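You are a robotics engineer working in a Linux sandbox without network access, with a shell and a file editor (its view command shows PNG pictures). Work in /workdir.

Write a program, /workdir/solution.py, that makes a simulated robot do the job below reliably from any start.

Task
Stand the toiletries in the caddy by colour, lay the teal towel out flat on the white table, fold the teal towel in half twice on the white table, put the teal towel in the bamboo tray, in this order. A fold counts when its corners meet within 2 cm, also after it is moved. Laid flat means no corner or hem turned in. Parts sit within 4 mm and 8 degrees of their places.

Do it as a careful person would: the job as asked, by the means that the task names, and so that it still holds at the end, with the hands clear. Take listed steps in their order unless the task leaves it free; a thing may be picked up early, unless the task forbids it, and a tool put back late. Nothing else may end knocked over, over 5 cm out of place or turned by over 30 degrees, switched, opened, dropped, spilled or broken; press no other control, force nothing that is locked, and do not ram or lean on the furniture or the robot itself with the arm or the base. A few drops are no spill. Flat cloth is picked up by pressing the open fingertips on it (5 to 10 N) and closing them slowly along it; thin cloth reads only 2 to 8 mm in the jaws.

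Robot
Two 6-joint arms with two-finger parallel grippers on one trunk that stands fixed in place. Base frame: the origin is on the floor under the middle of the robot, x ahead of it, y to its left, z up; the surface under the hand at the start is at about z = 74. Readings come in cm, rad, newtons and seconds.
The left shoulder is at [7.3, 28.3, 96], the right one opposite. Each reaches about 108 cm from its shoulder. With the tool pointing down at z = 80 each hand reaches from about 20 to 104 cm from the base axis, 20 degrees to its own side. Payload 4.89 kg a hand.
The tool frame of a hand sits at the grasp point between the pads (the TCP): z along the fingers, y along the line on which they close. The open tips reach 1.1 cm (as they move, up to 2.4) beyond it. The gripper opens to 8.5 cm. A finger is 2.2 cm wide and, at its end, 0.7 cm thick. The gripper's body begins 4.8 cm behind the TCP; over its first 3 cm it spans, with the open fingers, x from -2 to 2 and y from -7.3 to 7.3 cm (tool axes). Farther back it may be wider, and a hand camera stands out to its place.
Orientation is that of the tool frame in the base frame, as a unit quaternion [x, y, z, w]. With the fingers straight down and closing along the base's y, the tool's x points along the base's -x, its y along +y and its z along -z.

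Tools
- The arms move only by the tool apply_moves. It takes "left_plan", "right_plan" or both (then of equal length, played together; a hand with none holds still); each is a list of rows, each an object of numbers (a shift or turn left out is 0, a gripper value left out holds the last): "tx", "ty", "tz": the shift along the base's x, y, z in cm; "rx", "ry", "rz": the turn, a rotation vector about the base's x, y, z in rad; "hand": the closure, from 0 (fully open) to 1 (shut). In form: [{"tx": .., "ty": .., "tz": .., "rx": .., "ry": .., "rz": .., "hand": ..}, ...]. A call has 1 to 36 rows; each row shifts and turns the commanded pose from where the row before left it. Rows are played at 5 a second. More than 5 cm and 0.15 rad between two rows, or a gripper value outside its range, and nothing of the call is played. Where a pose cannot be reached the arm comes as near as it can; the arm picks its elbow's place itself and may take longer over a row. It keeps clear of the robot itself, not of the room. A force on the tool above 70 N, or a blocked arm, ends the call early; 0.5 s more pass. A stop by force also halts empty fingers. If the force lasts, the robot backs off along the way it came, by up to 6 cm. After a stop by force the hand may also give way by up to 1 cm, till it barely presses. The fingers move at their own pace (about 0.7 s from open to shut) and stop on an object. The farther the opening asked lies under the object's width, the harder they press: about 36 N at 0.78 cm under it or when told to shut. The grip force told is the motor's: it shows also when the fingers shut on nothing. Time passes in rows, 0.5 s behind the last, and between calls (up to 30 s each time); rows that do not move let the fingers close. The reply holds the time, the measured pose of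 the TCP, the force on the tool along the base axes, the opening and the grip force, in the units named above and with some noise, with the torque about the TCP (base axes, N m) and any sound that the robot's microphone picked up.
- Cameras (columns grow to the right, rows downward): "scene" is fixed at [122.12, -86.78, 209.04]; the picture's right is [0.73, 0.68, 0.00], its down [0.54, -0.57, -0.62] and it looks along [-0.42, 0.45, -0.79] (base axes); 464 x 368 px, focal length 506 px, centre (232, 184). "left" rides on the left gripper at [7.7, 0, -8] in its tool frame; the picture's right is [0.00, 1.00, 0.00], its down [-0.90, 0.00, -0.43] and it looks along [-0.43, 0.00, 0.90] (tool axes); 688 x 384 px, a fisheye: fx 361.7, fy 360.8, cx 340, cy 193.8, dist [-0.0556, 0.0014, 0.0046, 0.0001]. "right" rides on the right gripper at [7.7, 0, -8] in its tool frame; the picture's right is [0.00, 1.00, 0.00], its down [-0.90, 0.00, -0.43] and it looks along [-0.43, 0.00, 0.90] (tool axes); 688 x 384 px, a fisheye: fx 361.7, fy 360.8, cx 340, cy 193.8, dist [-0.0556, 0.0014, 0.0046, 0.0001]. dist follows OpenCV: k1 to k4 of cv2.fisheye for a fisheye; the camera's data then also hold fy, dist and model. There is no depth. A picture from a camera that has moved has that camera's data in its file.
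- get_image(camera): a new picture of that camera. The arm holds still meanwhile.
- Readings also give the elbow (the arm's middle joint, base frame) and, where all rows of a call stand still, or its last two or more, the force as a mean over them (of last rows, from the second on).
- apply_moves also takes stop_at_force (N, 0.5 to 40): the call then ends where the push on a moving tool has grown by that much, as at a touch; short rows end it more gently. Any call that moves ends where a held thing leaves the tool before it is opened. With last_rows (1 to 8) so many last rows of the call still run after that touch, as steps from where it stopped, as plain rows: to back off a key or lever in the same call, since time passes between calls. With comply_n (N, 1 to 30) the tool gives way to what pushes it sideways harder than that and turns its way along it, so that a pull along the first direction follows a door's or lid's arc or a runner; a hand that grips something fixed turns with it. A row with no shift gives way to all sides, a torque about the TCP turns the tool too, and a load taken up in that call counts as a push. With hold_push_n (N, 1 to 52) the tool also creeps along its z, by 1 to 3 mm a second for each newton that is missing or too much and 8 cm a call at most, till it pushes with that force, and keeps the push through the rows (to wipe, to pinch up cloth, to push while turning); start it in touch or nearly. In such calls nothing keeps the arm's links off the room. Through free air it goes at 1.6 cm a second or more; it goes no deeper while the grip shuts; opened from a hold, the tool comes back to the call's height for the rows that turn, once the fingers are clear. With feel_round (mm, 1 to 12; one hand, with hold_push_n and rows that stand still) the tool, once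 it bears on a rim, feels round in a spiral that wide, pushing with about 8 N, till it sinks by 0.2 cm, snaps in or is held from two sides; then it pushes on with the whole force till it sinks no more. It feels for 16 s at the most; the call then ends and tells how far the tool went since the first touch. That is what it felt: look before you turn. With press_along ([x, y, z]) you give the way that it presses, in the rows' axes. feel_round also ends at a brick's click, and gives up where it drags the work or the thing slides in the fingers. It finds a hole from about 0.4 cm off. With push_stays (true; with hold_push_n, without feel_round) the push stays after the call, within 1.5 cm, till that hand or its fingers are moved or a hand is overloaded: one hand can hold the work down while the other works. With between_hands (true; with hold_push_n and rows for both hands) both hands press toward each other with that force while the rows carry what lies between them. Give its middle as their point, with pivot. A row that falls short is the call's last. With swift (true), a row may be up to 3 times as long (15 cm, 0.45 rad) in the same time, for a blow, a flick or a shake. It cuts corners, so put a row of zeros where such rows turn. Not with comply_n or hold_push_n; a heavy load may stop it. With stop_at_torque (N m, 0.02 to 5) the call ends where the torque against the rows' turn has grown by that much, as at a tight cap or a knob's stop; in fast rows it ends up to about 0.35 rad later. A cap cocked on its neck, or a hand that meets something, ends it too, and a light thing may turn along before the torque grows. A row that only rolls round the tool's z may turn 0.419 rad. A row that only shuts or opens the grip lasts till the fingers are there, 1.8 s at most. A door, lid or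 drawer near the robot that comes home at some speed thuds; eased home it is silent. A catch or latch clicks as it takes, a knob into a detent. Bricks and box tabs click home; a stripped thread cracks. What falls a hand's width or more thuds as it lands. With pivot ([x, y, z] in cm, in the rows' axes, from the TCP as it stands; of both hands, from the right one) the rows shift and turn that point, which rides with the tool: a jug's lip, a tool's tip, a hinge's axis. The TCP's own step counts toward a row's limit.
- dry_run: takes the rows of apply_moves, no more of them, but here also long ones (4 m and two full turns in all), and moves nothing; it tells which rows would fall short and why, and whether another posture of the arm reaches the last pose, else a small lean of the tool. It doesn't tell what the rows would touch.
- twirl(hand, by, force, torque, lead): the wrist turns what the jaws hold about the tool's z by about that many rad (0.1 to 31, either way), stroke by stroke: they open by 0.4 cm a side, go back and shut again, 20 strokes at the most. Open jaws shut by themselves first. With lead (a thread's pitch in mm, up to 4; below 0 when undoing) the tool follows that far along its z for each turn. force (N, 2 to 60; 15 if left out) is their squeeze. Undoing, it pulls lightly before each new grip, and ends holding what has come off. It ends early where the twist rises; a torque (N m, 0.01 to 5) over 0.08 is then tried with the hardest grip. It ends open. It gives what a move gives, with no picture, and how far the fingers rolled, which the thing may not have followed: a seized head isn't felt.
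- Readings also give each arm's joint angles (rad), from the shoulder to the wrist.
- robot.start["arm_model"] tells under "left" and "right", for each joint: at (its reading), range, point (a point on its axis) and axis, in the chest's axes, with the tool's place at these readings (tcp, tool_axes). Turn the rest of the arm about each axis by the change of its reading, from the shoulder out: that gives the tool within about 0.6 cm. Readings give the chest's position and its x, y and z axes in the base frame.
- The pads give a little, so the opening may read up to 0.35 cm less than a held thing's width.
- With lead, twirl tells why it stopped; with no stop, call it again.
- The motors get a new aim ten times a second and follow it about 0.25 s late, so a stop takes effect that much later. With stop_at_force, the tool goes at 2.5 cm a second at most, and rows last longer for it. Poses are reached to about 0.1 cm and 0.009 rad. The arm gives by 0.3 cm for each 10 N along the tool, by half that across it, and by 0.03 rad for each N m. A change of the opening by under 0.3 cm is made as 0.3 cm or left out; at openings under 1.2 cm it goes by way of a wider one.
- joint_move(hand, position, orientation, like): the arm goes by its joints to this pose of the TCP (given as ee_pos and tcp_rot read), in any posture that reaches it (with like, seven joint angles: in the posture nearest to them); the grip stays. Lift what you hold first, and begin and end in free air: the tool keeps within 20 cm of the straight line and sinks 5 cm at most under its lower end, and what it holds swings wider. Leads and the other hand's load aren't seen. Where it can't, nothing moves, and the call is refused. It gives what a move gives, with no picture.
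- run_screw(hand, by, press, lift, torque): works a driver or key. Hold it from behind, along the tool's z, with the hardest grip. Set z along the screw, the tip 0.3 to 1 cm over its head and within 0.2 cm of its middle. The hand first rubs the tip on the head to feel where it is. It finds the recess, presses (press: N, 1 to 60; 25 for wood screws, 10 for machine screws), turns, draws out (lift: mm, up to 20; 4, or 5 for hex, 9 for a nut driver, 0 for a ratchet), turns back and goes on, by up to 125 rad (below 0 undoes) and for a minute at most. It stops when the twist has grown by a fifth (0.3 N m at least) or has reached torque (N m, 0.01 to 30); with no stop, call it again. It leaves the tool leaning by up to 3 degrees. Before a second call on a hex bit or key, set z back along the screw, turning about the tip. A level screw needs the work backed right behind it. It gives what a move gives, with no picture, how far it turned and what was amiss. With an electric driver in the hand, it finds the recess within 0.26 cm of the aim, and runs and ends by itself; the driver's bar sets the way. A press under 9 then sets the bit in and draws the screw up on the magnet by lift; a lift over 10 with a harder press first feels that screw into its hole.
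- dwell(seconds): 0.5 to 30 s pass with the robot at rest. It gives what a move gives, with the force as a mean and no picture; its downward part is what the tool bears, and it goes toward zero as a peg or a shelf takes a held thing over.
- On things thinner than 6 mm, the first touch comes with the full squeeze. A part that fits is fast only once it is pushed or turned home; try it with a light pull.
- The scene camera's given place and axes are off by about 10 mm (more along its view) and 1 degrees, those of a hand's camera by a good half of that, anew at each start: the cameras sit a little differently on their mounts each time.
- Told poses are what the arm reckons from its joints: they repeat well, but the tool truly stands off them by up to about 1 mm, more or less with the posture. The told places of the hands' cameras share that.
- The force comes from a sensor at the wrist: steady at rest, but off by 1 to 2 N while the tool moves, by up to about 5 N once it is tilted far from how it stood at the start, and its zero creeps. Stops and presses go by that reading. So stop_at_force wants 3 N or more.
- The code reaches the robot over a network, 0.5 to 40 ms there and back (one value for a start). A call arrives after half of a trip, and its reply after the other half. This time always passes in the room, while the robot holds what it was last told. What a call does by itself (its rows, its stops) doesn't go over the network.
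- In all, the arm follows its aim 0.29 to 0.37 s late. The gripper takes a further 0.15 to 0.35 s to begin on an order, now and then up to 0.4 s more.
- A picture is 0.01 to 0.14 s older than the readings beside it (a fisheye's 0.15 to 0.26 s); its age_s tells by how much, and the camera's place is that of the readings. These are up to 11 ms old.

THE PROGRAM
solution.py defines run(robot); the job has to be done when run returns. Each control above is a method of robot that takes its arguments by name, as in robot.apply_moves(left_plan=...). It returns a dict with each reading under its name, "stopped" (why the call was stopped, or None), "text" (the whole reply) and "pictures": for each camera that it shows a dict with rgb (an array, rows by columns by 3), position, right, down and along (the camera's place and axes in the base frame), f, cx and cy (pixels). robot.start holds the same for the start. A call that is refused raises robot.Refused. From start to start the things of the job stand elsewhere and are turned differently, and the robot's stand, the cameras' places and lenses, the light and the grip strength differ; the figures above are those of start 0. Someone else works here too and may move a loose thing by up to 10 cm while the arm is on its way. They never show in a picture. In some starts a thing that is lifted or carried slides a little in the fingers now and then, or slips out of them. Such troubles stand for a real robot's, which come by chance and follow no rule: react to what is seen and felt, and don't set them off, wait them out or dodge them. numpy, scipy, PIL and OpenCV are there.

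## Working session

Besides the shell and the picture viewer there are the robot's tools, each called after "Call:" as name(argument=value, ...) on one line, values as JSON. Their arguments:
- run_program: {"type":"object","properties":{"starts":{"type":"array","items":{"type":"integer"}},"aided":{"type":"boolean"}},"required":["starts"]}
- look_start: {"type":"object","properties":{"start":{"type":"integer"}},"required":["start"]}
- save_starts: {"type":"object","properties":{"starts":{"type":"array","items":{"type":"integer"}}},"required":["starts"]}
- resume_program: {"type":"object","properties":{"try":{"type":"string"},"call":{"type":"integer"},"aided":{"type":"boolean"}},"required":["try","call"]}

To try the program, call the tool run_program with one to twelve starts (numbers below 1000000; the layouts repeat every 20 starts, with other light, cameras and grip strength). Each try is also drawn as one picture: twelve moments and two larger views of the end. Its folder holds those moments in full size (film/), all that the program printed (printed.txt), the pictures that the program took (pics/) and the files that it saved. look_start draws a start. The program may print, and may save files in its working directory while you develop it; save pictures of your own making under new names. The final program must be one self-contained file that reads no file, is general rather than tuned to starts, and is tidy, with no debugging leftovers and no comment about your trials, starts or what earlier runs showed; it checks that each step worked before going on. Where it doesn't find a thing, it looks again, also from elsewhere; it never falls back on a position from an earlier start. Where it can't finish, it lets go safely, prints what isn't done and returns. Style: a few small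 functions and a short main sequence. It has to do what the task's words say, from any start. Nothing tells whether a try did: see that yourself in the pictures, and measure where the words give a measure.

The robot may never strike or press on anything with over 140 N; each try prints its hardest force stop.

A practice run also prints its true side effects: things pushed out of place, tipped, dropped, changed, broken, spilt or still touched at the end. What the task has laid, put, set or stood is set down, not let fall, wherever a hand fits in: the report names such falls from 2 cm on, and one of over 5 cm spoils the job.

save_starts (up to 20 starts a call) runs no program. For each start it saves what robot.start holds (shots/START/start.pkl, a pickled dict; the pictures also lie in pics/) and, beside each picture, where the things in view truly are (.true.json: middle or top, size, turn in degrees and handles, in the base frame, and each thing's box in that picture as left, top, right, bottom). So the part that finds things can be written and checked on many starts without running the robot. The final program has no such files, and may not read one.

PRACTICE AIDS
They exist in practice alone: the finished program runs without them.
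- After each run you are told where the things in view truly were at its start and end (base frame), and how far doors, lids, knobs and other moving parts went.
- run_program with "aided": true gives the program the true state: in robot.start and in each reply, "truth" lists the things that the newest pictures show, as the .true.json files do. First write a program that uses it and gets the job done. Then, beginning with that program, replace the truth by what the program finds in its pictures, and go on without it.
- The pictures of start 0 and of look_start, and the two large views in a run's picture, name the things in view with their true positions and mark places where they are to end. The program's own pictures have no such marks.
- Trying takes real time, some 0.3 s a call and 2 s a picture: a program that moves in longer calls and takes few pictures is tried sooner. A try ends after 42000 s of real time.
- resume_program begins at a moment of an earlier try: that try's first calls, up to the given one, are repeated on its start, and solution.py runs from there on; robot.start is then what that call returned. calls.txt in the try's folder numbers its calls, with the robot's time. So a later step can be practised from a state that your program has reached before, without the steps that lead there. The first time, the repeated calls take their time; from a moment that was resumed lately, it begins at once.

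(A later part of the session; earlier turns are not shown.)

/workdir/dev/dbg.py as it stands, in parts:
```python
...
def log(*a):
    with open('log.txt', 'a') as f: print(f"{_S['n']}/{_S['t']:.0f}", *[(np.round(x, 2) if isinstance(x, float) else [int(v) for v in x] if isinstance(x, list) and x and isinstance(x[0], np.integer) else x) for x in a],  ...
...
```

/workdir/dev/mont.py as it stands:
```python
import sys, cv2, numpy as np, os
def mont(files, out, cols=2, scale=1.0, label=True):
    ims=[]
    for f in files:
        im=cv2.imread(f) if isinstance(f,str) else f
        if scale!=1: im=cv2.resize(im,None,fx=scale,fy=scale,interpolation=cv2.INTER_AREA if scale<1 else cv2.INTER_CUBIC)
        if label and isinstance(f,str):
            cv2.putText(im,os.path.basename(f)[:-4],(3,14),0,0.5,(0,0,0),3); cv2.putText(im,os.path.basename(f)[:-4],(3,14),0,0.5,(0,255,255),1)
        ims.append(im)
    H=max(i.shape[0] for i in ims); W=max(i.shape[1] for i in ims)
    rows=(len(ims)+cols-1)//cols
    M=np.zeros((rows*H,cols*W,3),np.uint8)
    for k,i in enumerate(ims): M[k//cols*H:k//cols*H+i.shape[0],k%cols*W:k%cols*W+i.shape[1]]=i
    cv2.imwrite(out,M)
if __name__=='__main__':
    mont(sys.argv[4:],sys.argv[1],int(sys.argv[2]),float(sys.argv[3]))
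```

```bash
cd /workdir; cat > dev/near.py <<'E'
import sys,re,glob,os; sys.path.insert(0,'/workdir/dev')
import numpy as np, cv2
from mont import mont
def lines(run,s,pat): return [(int(l.split('/')[0]),l.strip()) for l in open(f'/workdir/runs/{run}_start{s}/log.txt') if re.match(r'\d+/\d+ ',l) and re.search(pat,l)]
def pic(run,s,call,cam=''):
    f=[p for p in glob.glob(f'/workdir/runs/{run}_start{s}/pics/*.png') if int(os.path.basename(p).split('_')[0])<=call and re.search(cam,os.path.basename(p))]
    return max(f,key=lambda p:int(os.path.basename(p).split('_')[0]))
def crop(f,half=70,out=300,gain=1.5):
    im=cv2.imread(f); h=cv2.cvtColor(im,cv2.COLOR_BGR2HSV); m=((abs(h[...,0].astype(int)-91)<12)&(h[...,1]>90)&(h[...,2]>35)).astype(np.uint8)
    n,lab,st,c=cv2.connectedComponentsWithStats(m); k=1+st[1:,4].argmax() if n>1 else 0
    x,y,w,hh=st[k,:4]; half=max(half,int(max(w,hh)*0.6)); c=(x+w/2,y+hh/2)
    o=cv2.resize(cv2.getRectSubPix(im,(2*half,2*half),c),(out,out),interpolation=cv2.INTER_CUBIC); o=np.clip(o*gain,0,255).astype(np.uint8)
    cv2.putText(o,f.split('/')[-3][4:]+' '+os.path.basename(f)[:-4],(3,12),0,0.42,(0,0,255),1); return o
E
cat > /tmp/v.py <<'E'
import sys; sys.path.insert(0,'/workdir/dev')
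from near import *
ims=[]
for s in (0,5,9,4):
    c,l=lines('012',s,'FOLD2 a')[0]; L=[x for x in lines('012',s,'   (mid|down) meet|pinch|   at') if c-30<x[0]<c]
    for x in L: print(s,x[1][:170])
    mid,down=[x[0] for x in L if 'meet' in x[1]][-2:]
    ims+=[crop(pic('012',s,mid,'scene'),50),crop(pic('012',s,down,'scene'),50),crop(pic('012',s,down,'left|right')),crop(pic('012',s,c,'left')),crop(pic('012',s,c,'right'))]
mont(ims,'dev/m.png',5)
E
python3 /tmp/v.py
```

```text
0 587/960    pinch [('left', np.float64(74.6), 1.05)]
0 592/965    mid meet 1.2 2.6 max 25.4 [[0.0, 0.0, 15.3], [1.2, -1.5, 13.5], [-20.6, -0.3, 0.5], [-19.9, -0.2, 1.5]] 0.28 90.8
0 596/970    down meet 0.9 2.5 max 8.9 [[0.0, 0.0, 3.8], [1.7, -1.6, 2.9], [-6.7, -0.1, 0.3], [-6.1, -0.0, 1.0]] 0.26 79.1
5 356/589    pinch [('left', np.float64(74.7), 0.91)]
5 361/594    mid meet 1.5 2.8 max 25.0 [[0.0, 0.0, 11.4], [0.8, 0.3, 14.1], [-20.4, 1.1, 1.7], [-20.0, 1.3, 0.3]] 0.28 90.8
5 365/599    down meet 1.1 1.3 max 9.0 [[0.0, 0.0, 3.2], [-0.8, 0.4, 4.2], [-8.6, 1.5, 1.3], [-8.1, 1.6, 0.3]] 0.25 78.6
9 498/772    pinch [('right', np.float64(74.6), 1.25)]
9 503/777    mid meet 1.9 2.4 max 26.1 [[0.0, 0.0, 13.6], [-1.4, -0.7, 12.6], [-22.5, -0.5, 0.4], [-21.9, 1.7, 0.3]] 0.28 90.1
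9 507/781    down meet 1.5 2.4 max 10.5 [[0.0, 0.0, 3.3], [-0.9, -0.9, 2.5], [-10.1, -0.5, 0.4], [-9.5, 1.8, 0.3]] 0.25 79.2
4 589/896    pinch [('left', np.float64(74.7), 0.99)]
4 594/901    mid meet 0.9 1.9 max 23.7 [[0.0, 0.0, 0.8], [-0.1, 0.8, 0.3], [18.6, 3.0, 12.3], [19.7, 1.7, 13.2]] 0.27 90.3
4 598/905    down meet 0.9 1.5 max 8.1 [[0.0, 0.0, 0.8], [-0.1, 0.8, 0.3], [6.8, 3.2, 2.4], [7.6, 1.9, 2.6]] 0.24 79.2
```

View /workdir/dev/m.png

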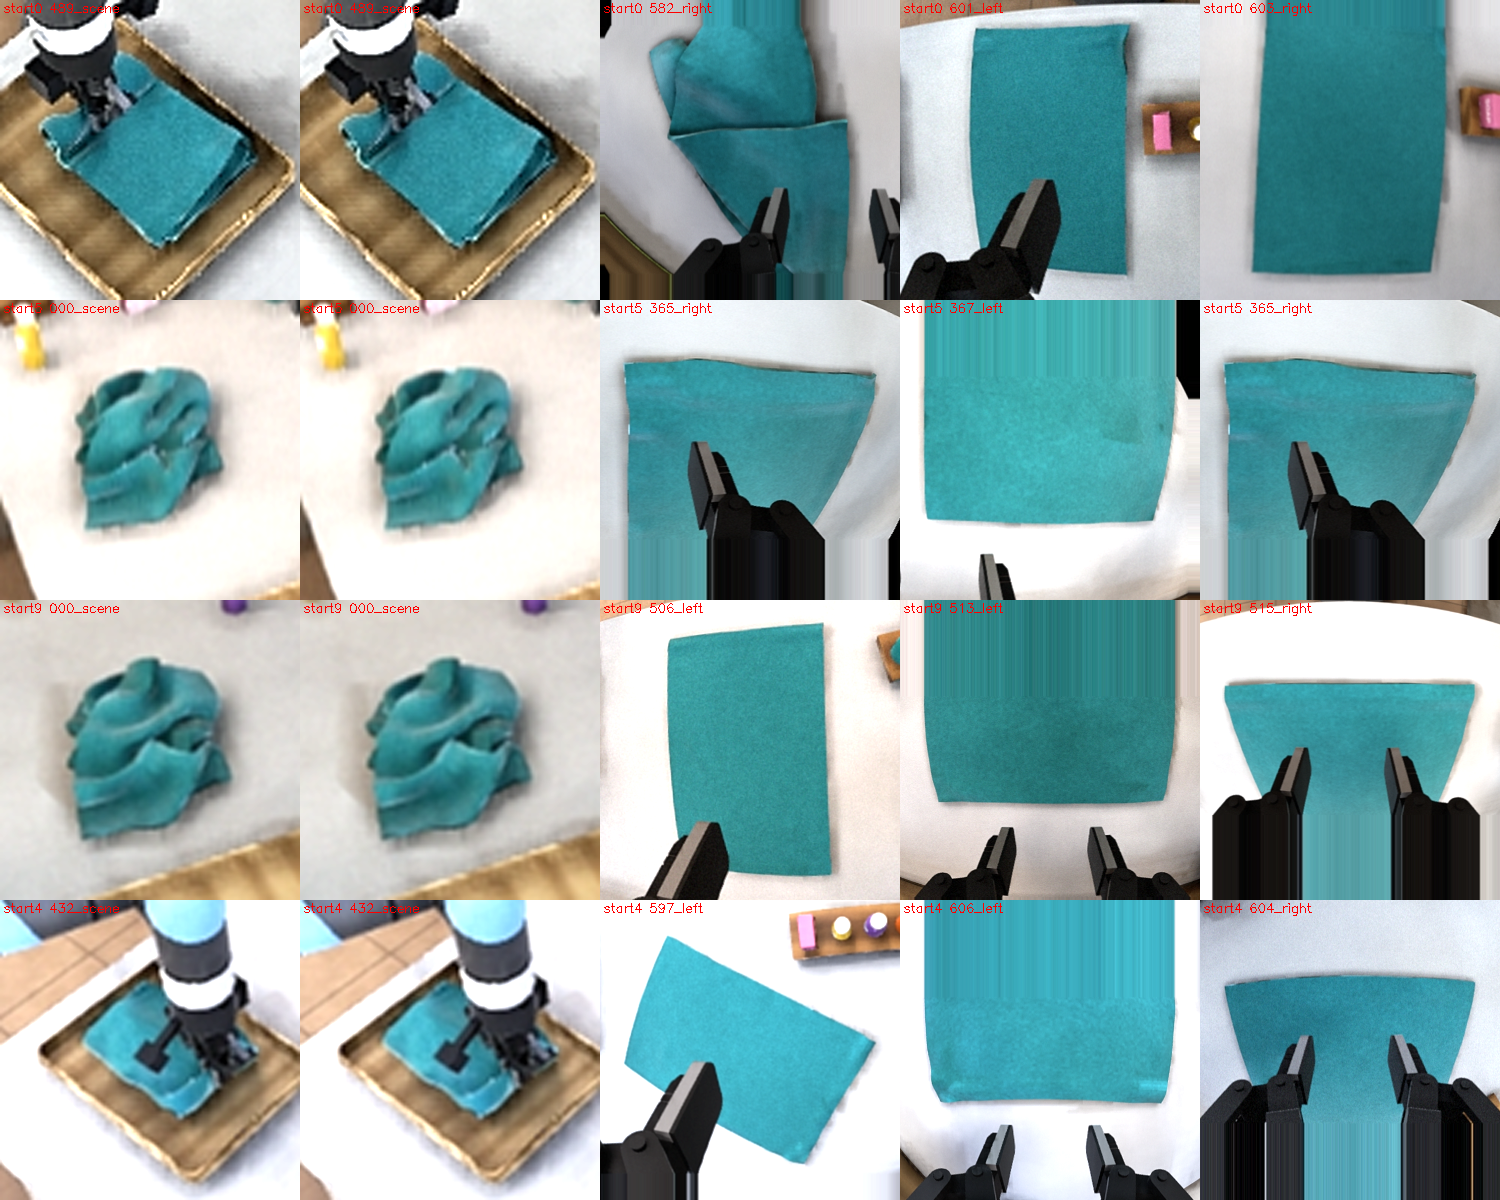

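```bash
cd /workdir; sed -n '585,600p' runs/012_start0/calls.txt | tr '\n' ';'; echo; ls runs/012_start0/pics | grep png | tail -32 | tr '\n' ' '; tail -1 runs/012_start0/calls.txt; cat runs/012_start0/pics/$(ls runs/012_start0/pics | grep json | tail -1) | head -c 600
```

```text
585 951.1 s apply_moves;586 954.3 s apply_moves;587 960.0 s apply_moves;588 961.0 s apply_moves;589 964.0 s apply_moves;590 965.1 s dwell;591 965.1 s get_image;592 965.1 s get_image;593 968.6 s apply_moves;594 969.6 s dwell;595 969.6 s get_image;596 969.6 s get_image;597 972.5 s apply_moves;598 975.3 s apply_moves;599 975.4 s dry_run;600 979.6 s apply_moves;
580_left.png 582_right.png 601_left.png 603_right.png 607_left.png 609_right.png 618_left.png 619_scene.png 622_left.png 623_scene.png 630_left.png 632_right.png 636_left.png 643_left.png 644_scene.png 647_left.png 648_scene.png 655_left.png 657_right.png 661_right.png 669_right.png 670_scene.png 673_right.png 674_scene.png 681_left.png 683_right.png 687_right.png 692_left.png 694_right.png 698_right.png 703_left.png 705_right.png 653 1044.1 s get_image
{"position": [60.62, -17.11, 123.71], "right": [-0.0027, 1.0, 0.0084], "down": [0.9722, 0.0007, 0.2341], "along": [0.2341, 0.0088, -0.9722], "f": 361.7, "cx": 340.0, "cy": 193.8, "fy": 360.8, "dist": [-0.0556, 0.0014, 0.0046, 0.0001], "model": "fisheye", "age_s": 0.203}
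```

```bash
cd /workdir; python3 - <<'E'
s=open('dev/near.py').read()
a=s.index('def pic('); b=s.index('def crop(')
s=s[:a]+'''def pic(run,s,call,cam=''):
    d=f'/workdir/runs/{run}_start{s}'; calls=[int(l.split()[0]) for l in open(d+'/calls.txt') if 'get_image' in l]
    fs=sorted((p for p in glob.glob(d+'/pics/*.png') if not os.path.basename(p).startswith('000')),key=lambda p:int(os.path.basename(p).split('_')[0]))
    assert len(fs)==len(calls),(len(fs),len(calls))
    return [f for f,c in zip(fs,calls) if c<=call and re.search(cam,os.path.basename(f))][-1]
'''+s[b:]
open('dev/near.py','w').write(s)
E
python3 /tmp/v.py >/dev/null
```

```text
(no output)
```

View /workdir/dev/m.png

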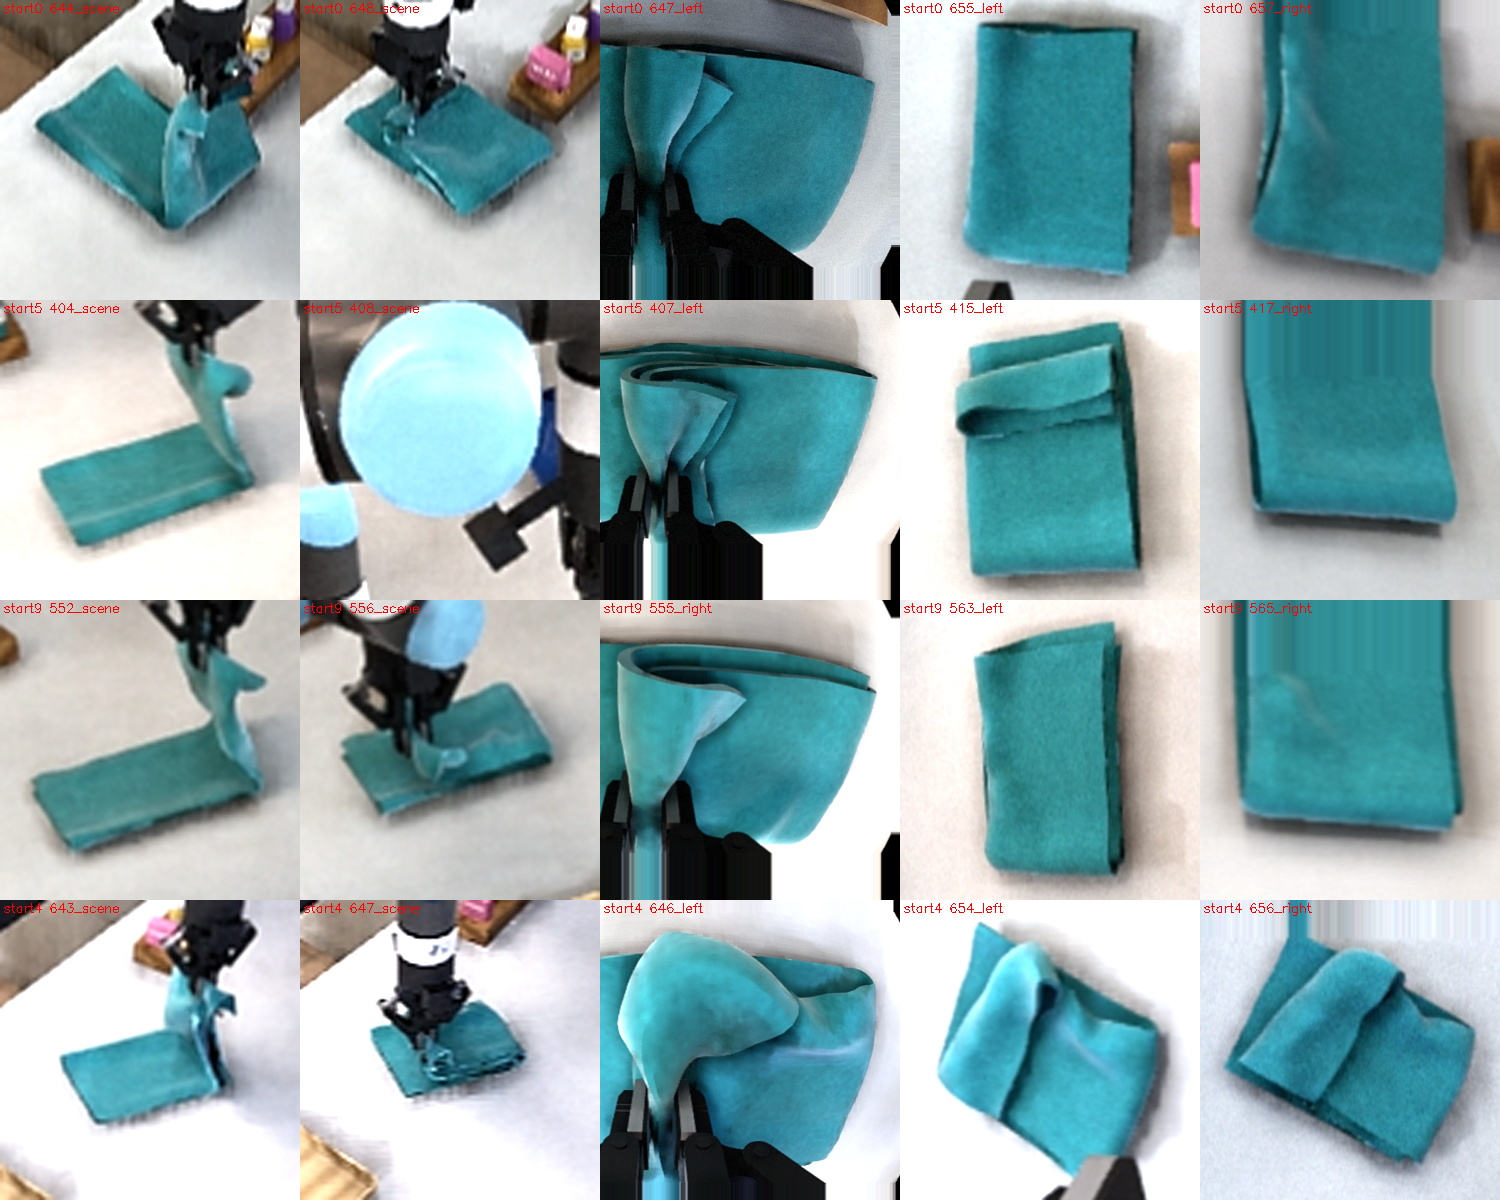

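```bash
cd /workdir; cat > /tmp/v.py <<'E'
import sys; sys.path.insert(0,'/workdir/dev')
from near import *
ims=[]
for s,k in ((0,1),(9,0),(3,0),(10,1)):
    c,l=lines('012',s,'CARRY edge')[k]; L=[x for x in lines('012',s,'   (hangs|down) meet|pinch|widths') if c-30<x[0]<c][-4:]
    for x in L: print(s,x[1][:170])
    mid,down=[x[0] for x in L if 'meet' in x[1]][-2:]
    ims+=[crop(pic('012',s,mid,'scene'),45),crop(pic('012',s,mid,'right')),crop(pic('012',s,down,'scene'),45),crop(pic('012',s,down,'right')),crop(pic('012',s,c,'left'))]
mont(ims,'dev/m.png',5)
E
python3 /tmp/v.py
```

```text
0 612/997    pinch [('right', np.float64(75.0), 1.57)]
0 618/1005    hangs meet 1.3 1.4 max 4.6 [[0.0, 0.0, 3.8], [-0.8, 1.2, 5.5], [1.9, -0.1, 2.0], [1.1, -0.4, 3.0]] 0.09 95.4
0 619/1008    widths [1.49] None
0 622/1009    down meet 0.8 0.8 max 1.4 [[0.0, 0.0, 1.2], [0.8, 0.9, 1.7], [0.9, 0.6, 0.3], [0.6, -0.0, 0.7]] 0.22 79.9
9 523/808    pinch [('right', np.float64(75.1), 1.49)]
9 529/816    hangs meet 2.3 2.4 max 10.3 [[0.0, 0.0, 3.2], [-0.2, 0.5, 6.0], [5.2, -6.2, 0.3], [1.6, 1.1, 4.5]] 0.08 97.4
9 530/820    widths [1.35] None
9 533/821    down meet 2.9 3.2 max 7.0 [[0.0, 0.0, 0.3], [2.2, 0.8, 2.0], [1.8, -5.0, 0.4], [4.9, 1.3, 0.3]] 0.25 79.1
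3 556/774    pinch [('right', np.float64(75.1), 1.31)]
3 562/783    hangs meet 1.2 1.6 max 6.5 [[0.0, 0.0, 4.2], [-0.7, 1.0, 4.6], [4.5, -0.9, 1.0], [1.5, 0.4, 3.9]] 0.08 96.6
3 563/787    widths [1.28] None
3 566/788    down meet 0.8 1.2 max 1.9 [[0.0, 0.0, 1.4], [-1.1, 0.4, 1.7], [-1.2, -0.4, 0.4], [0.4, 0.3, 0.8]] 0.22 79.2
10 795/1298    pinch [('right', np.float64(75.2), 1.68)]
10 801/1307    hangs meet 1.9 3.1 max 4.8 [[0.0, 0.0, 2.6], [2.1, -1.5, 5.3], [-2.5, -2.0, 6.1], [-1.8, -0.6, 5.0]] 0.08 97.2
10 802/1311    widths [1.56] None
10 805/1312    down meet 1.5 1.5 max 4.3 [[0.0, 0.0, 0.3], [4.0, -1.6, 0.3], [1.4, -1.8, 1.8], [1.1, -0.5, 1.2]] 0.22 79.4
```

View /workdir/dev/m.png

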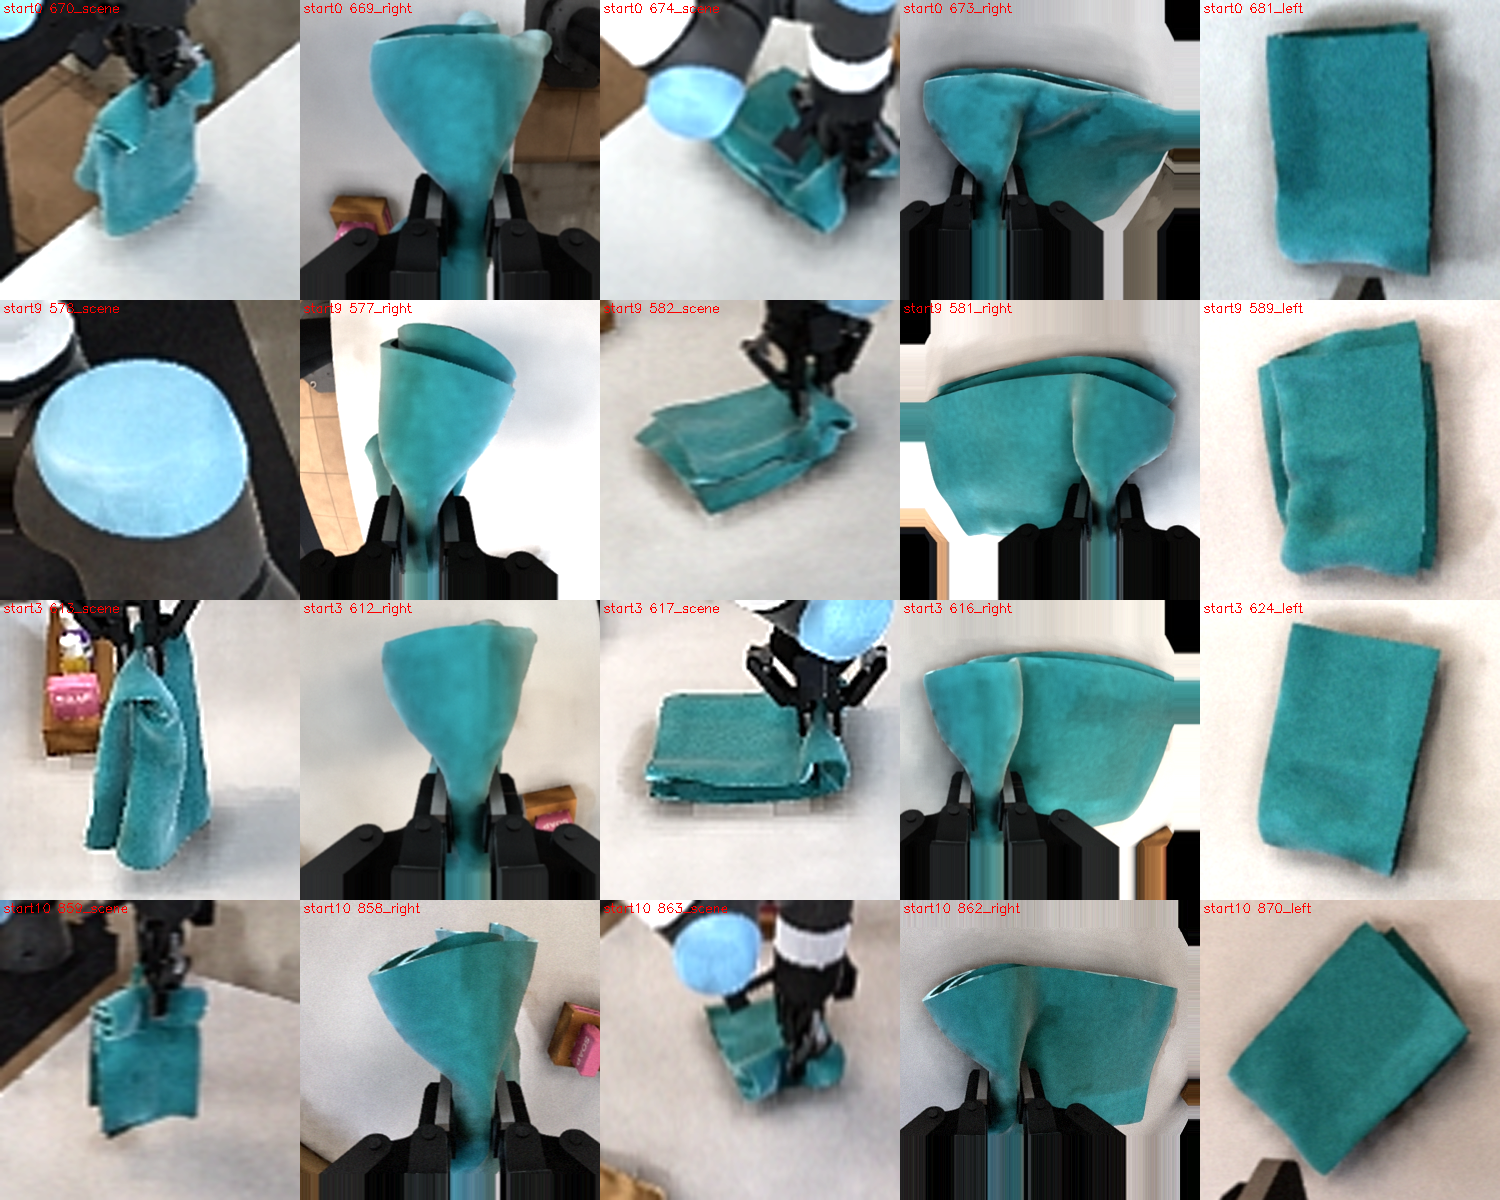

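```bash
cd /workdir; python3 - <<'E'
import sys,re; sys.path.insert(0,'/workdir/dev')
from near import *
for s in range(12):
    L=open(f'runs/012_start{s}/log.txt').read().split('\n'); out=[]; buf=[]
    for l in L:
        if ' pinch ' in l: buf.append(re.sub(r"np.float64|[\[\]()',]|left|right",'',l.split('pinch')[1]).split())
        elif 'drift' in l: buf.append('d'+'/'.join(re.findall(r'\], (\d+)\)',l)))
        elif '!!' in l: buf.append('!')
        elif re.search(' CARRY| FOLD2',l):
            m=re.search(r'(CARRY \w+|FOLD2 \w) .*?([\d., ]+)[\])] (True|False)',l); out.append(f"{m[1][-6:]}({m[2].replace(' ','')[-8:]}){m[3][0]}:"+','.join(b if isinstance(b,str) else '/'.join(b) for b in buf)); buf=[]
        elif 'SEEN' in l or 'FOLD1' in l: buf=[]
    print(s,' | '.join(out))
E
grep -h "dry" runs/012_start*/log.txt | cut -d' ' -f2- | cut -c1-200 | sed 's/row [0-9, ]*//' | sort | uniq -c | sort -rn | head -20
```

```text
0 OLD2 b(,0,5,7)T:d18,74.7/0.84 | centre(7.8,10)F:d36 | centre(7.8,10)F:d36 | Y edge(7.8,10)T:d12,75.2/1.35 | OLD2 a(.4,5.4,8)T:d14,74.6/1.05 | Y edge(7,14)T:d21,75.0/1.57 | centre(7,14)F:d36 | centre(7,14)F:d38
1 
2 OLD2 b(0,7.8,10)T:d5,74.6/1.03 | centre(7,14)T:d23,75.1/1.24 | Y edge(7,14)T:d15,75.4/1.4 | OLD2 b(,1,7,10)T:d4/5,74.8/0.96/74.6/1.4 | Y edge(6,10)T:d14,75.1/1.44 | centre(6,10)F:d26 | centre(6,10)F:d25
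3 OLD2 b(,0,6,12)T:d8,74.6/0.83 | Y edge(7.8,10)T:d13,75.1/1.31 | centre(7.8,10)F:d38 | centre(7.8,10)F:d38 | OLD2 a(.4,5.4,8)T:d10/4,74.6/1.02/74.7/0.8 | centre(7,14)T:d17,75.1/1.73 | Y edge(7,14)T:d20,75.6/1.73
4 OLD2 b(,0,7,10)T:d3,74.6/0.81 | centre(6,10)T:d19,75.4/1.72 | Y edge(6,10)T:d14,75.2/1.17 | OLD2 a(4,7.4,10)T:d5,74.7/0.99 | Y edge(7.8,10)T:d18,75.2/1.61 | centre(7.8,10)F:d34 | centre(7.8,10)F:d33
5 OLD2 a(.4,5.4,8)T:d10,74.7/0.91 | Y edge(7,14)T:d19,75.1/1.44 | centre(7,14)F:d34 | centre(7,14)F:d36 | OLD2 b(,0,6,7)T:d5,74.7/0.88 | centre(6,10)F:d29 | centre(6,10)F:d29 | Y edge(6,10)T:d7,75.1/0.94
6 OLD2 b(,1,5,7)T:d4/3,74.7/0.76/74.7/0.43 | centre(7.8,10)F:d30 | centre(7.8,10)F:d30 | Y edge(7.8,10)T:d20,75.1/1.52 | OLD2 b(,0,7,10)T:d12,74.6/0.89 | Y edge(7,14)F:d41 | Y edge(7,14)F:d42 | centre(7,14)F:d44 | centre(7,14)F:d44
7 OLD2 b(,1,7,10)T:d5/5,74.6/0.76/74.6/0.88 | Y edge(6,10)T:d15,75.3/0.92 | centre(6,10)F:d27 | centre(6,10)F:d29
8 OLD2 a(.4,5.4,8)T:d4/3,74.6/1.0/74.8/0.72 | centre(7,14)T:d19,75.2/2.27 | Y edge(7,14)F:d30 | Y edge(7,14)F:d29 | OLD2 b(,0,7,7)T:d12,74.6/0.92 | Y edge(6,10)T:d17,75.1/1.36 | centre(6,10)F:d33 | centre(6,10)F:d33
9 OLD2 a(4,7.4,10)T:d24,74.6/1.25 | Y edge(7.8,10)T:d9,75.1/1.49 | centre(7.8,10)F:d40 | centre(7.8,10)F:d40 | OLD2 b(0,7.8,10)T:d19,74.6/0.99 | centre(7,14)F:d35 | centre(7,14)F:d34 | Y edge(7,14)T:d12,75.1/1.49
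10 OLD2 b(,0,6,7)T:d16,74.8/1.01 | centre(6,10)F:d40 | centre(6,10)F:d42 | Y edge(6,10)T:d15,75.0/1.13 | OLD2 b(,0,6,12)T:d4,74.7/1.13 | Y edge(7.8,10)T:d13,75.2/1.68 | centre(7.8,10)F:d42 | centre(7.8,10)F:d43
11 OLD2 b(,0,7,10)T:d4,74.6/1.17 | Y edge(7,14)F:d31 | Y edge(7,14)F:d31 | centre(7,14)F:d37 | centre(7,14)F:d36 | OLD2 b(,0,7,10)T:d17,74.6/0.88 | centre(6,10)F:d34 | centre(6,10)F:d34 | Y edge(6,10)T:d14,75.1/1.12
     23    dry 1.4 right hand would fall short: (row 1: the arm would meet the other arm; short by 3.2 cm and 0.0 rad; another posture of the arm reaches the last pose)
      6    dry 1.7 left hand would fall short: (row 4: the arm would meet the robot's body; short by 1.5 cm and 0.105 rad; no clear posture reaches the last pose from here; it does with the tool turned 
      6    dry 0.4 right hand would fall short: (row 1: joint 3 at its end (1 is at the shoulder); short by 1.2 cm and 0.0 rad; another posture of the arm reaches the last pose)
      4    dry 1.7 left hand would fall short: (row 4: the arm would meet the robot's body; short by 1.3 cm and 0.122 rad; no clear posture reaches the last pose from here; it does with the tool turned 
      4    dry 0.5 right hand would fall short: (row 1: joint 3 at its end (1 is at the shoulder); short by 1.2 cm and 0.0 rad; another posture of the arm reaches the last pose)
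      3    dry 1.7 left hand would fall short: (row 5: the arm would meet the robot's body; short by 1.6 cm and 0.105 rad; no clear posture reaches the last pose from here; it does with the tool turned 
      3    dry 1.7 left hand would fall short: (row 4: the arm would meet the robot's body; short by 1.6 cm and 0.122 rad; no clear posture reaches the last pose from here; it does with the tool turned 
      3    dry 1.7 left hand would fall short: (row 4: the arm would meet the robot's body; short by 1.5 cm and 0.087 rad; no clear posture reaches the last pose from here; it does with the tool turned 
      3    dry 1.7 left hand would fall short: (row 4: the arm would meet the robot's body; short by 1.4 cm and 0.105 rad; no clear posture reaches the last pose from here; it does with the tool turned 
      3    dry 1.7 left hand would fall short: (row 4: the arm would meet the robot's body; short by 1.3 cm and 0.105 rad; no clear posture reaches the last pose from here; it does with the tool turned 
      3    dry 0.4 left hand would fall short: (row 1: joint 3 at its end (1 is at the shoulder); short by 1.0 cm and 0.0 rad; another posture of the arm reaches the last pose)
      2    dry 1.7 left hand would fall short: (row 5: the arm would meet the robot's body; short by 1.5 cm and 0.087 rad; no clear posture reaches the last pose from here; it does with the tool turned 
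      2    dry 1.7 left hand would fall short: (row 4: the arm would meet the robot's body; short by 2.4 cm and 0.122 rad; no clear posture reaches the last pose from here; it does with the tool turned 
      2    dry 1.7 left hand would fall short: (row 4: the arm would meet the robot's body; short by 2.2 cm and 0.122 rad; no clear posture reaches the last pose from here; it does with the tool turned 
      2    dry 1.7 left hand would fall short: (row 4: the arm would meet the robot's body; short by 2.1 cm and 0.105 rad; no clear posture reaches the last pose from here; it does with the tool turned 
      2    dry 1.7 left hand would fall short: (row 4: the arm would meet the robot's body; short by 2.0 cm and 0.14 rad; no clear posture reaches the last pose from here; it does with the tool turned b
      2    dry 1.7 left hand would fall short: (row 4: the arm would meet the robot's body; short by 2.0 cm and 0.105 rad; no clear posture reaches the last pose from here; it does with the tool turned 
      2    dry 1.7 left hand would fall short: (row 4: the arm would meet the robot's body; short by 1.8 cm and 0.087 rad; no clear posture reaches the last pose from here; it does with the tool turned 
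      2    dry 1.7 left hand would fall short: (row 4: the arm would meet the robot's body; short by 1.7 cm and 0.122 rad; no clear posture reaches the last pose from here; it does with the tool turned 
      2    dry 1.7 left hand would fall short: (row 4: the arm would meet the robot's body; short by 1.7 cm and 0.105 rad; no clear posture reaches the last pose from here; it does with the tool turned 
```

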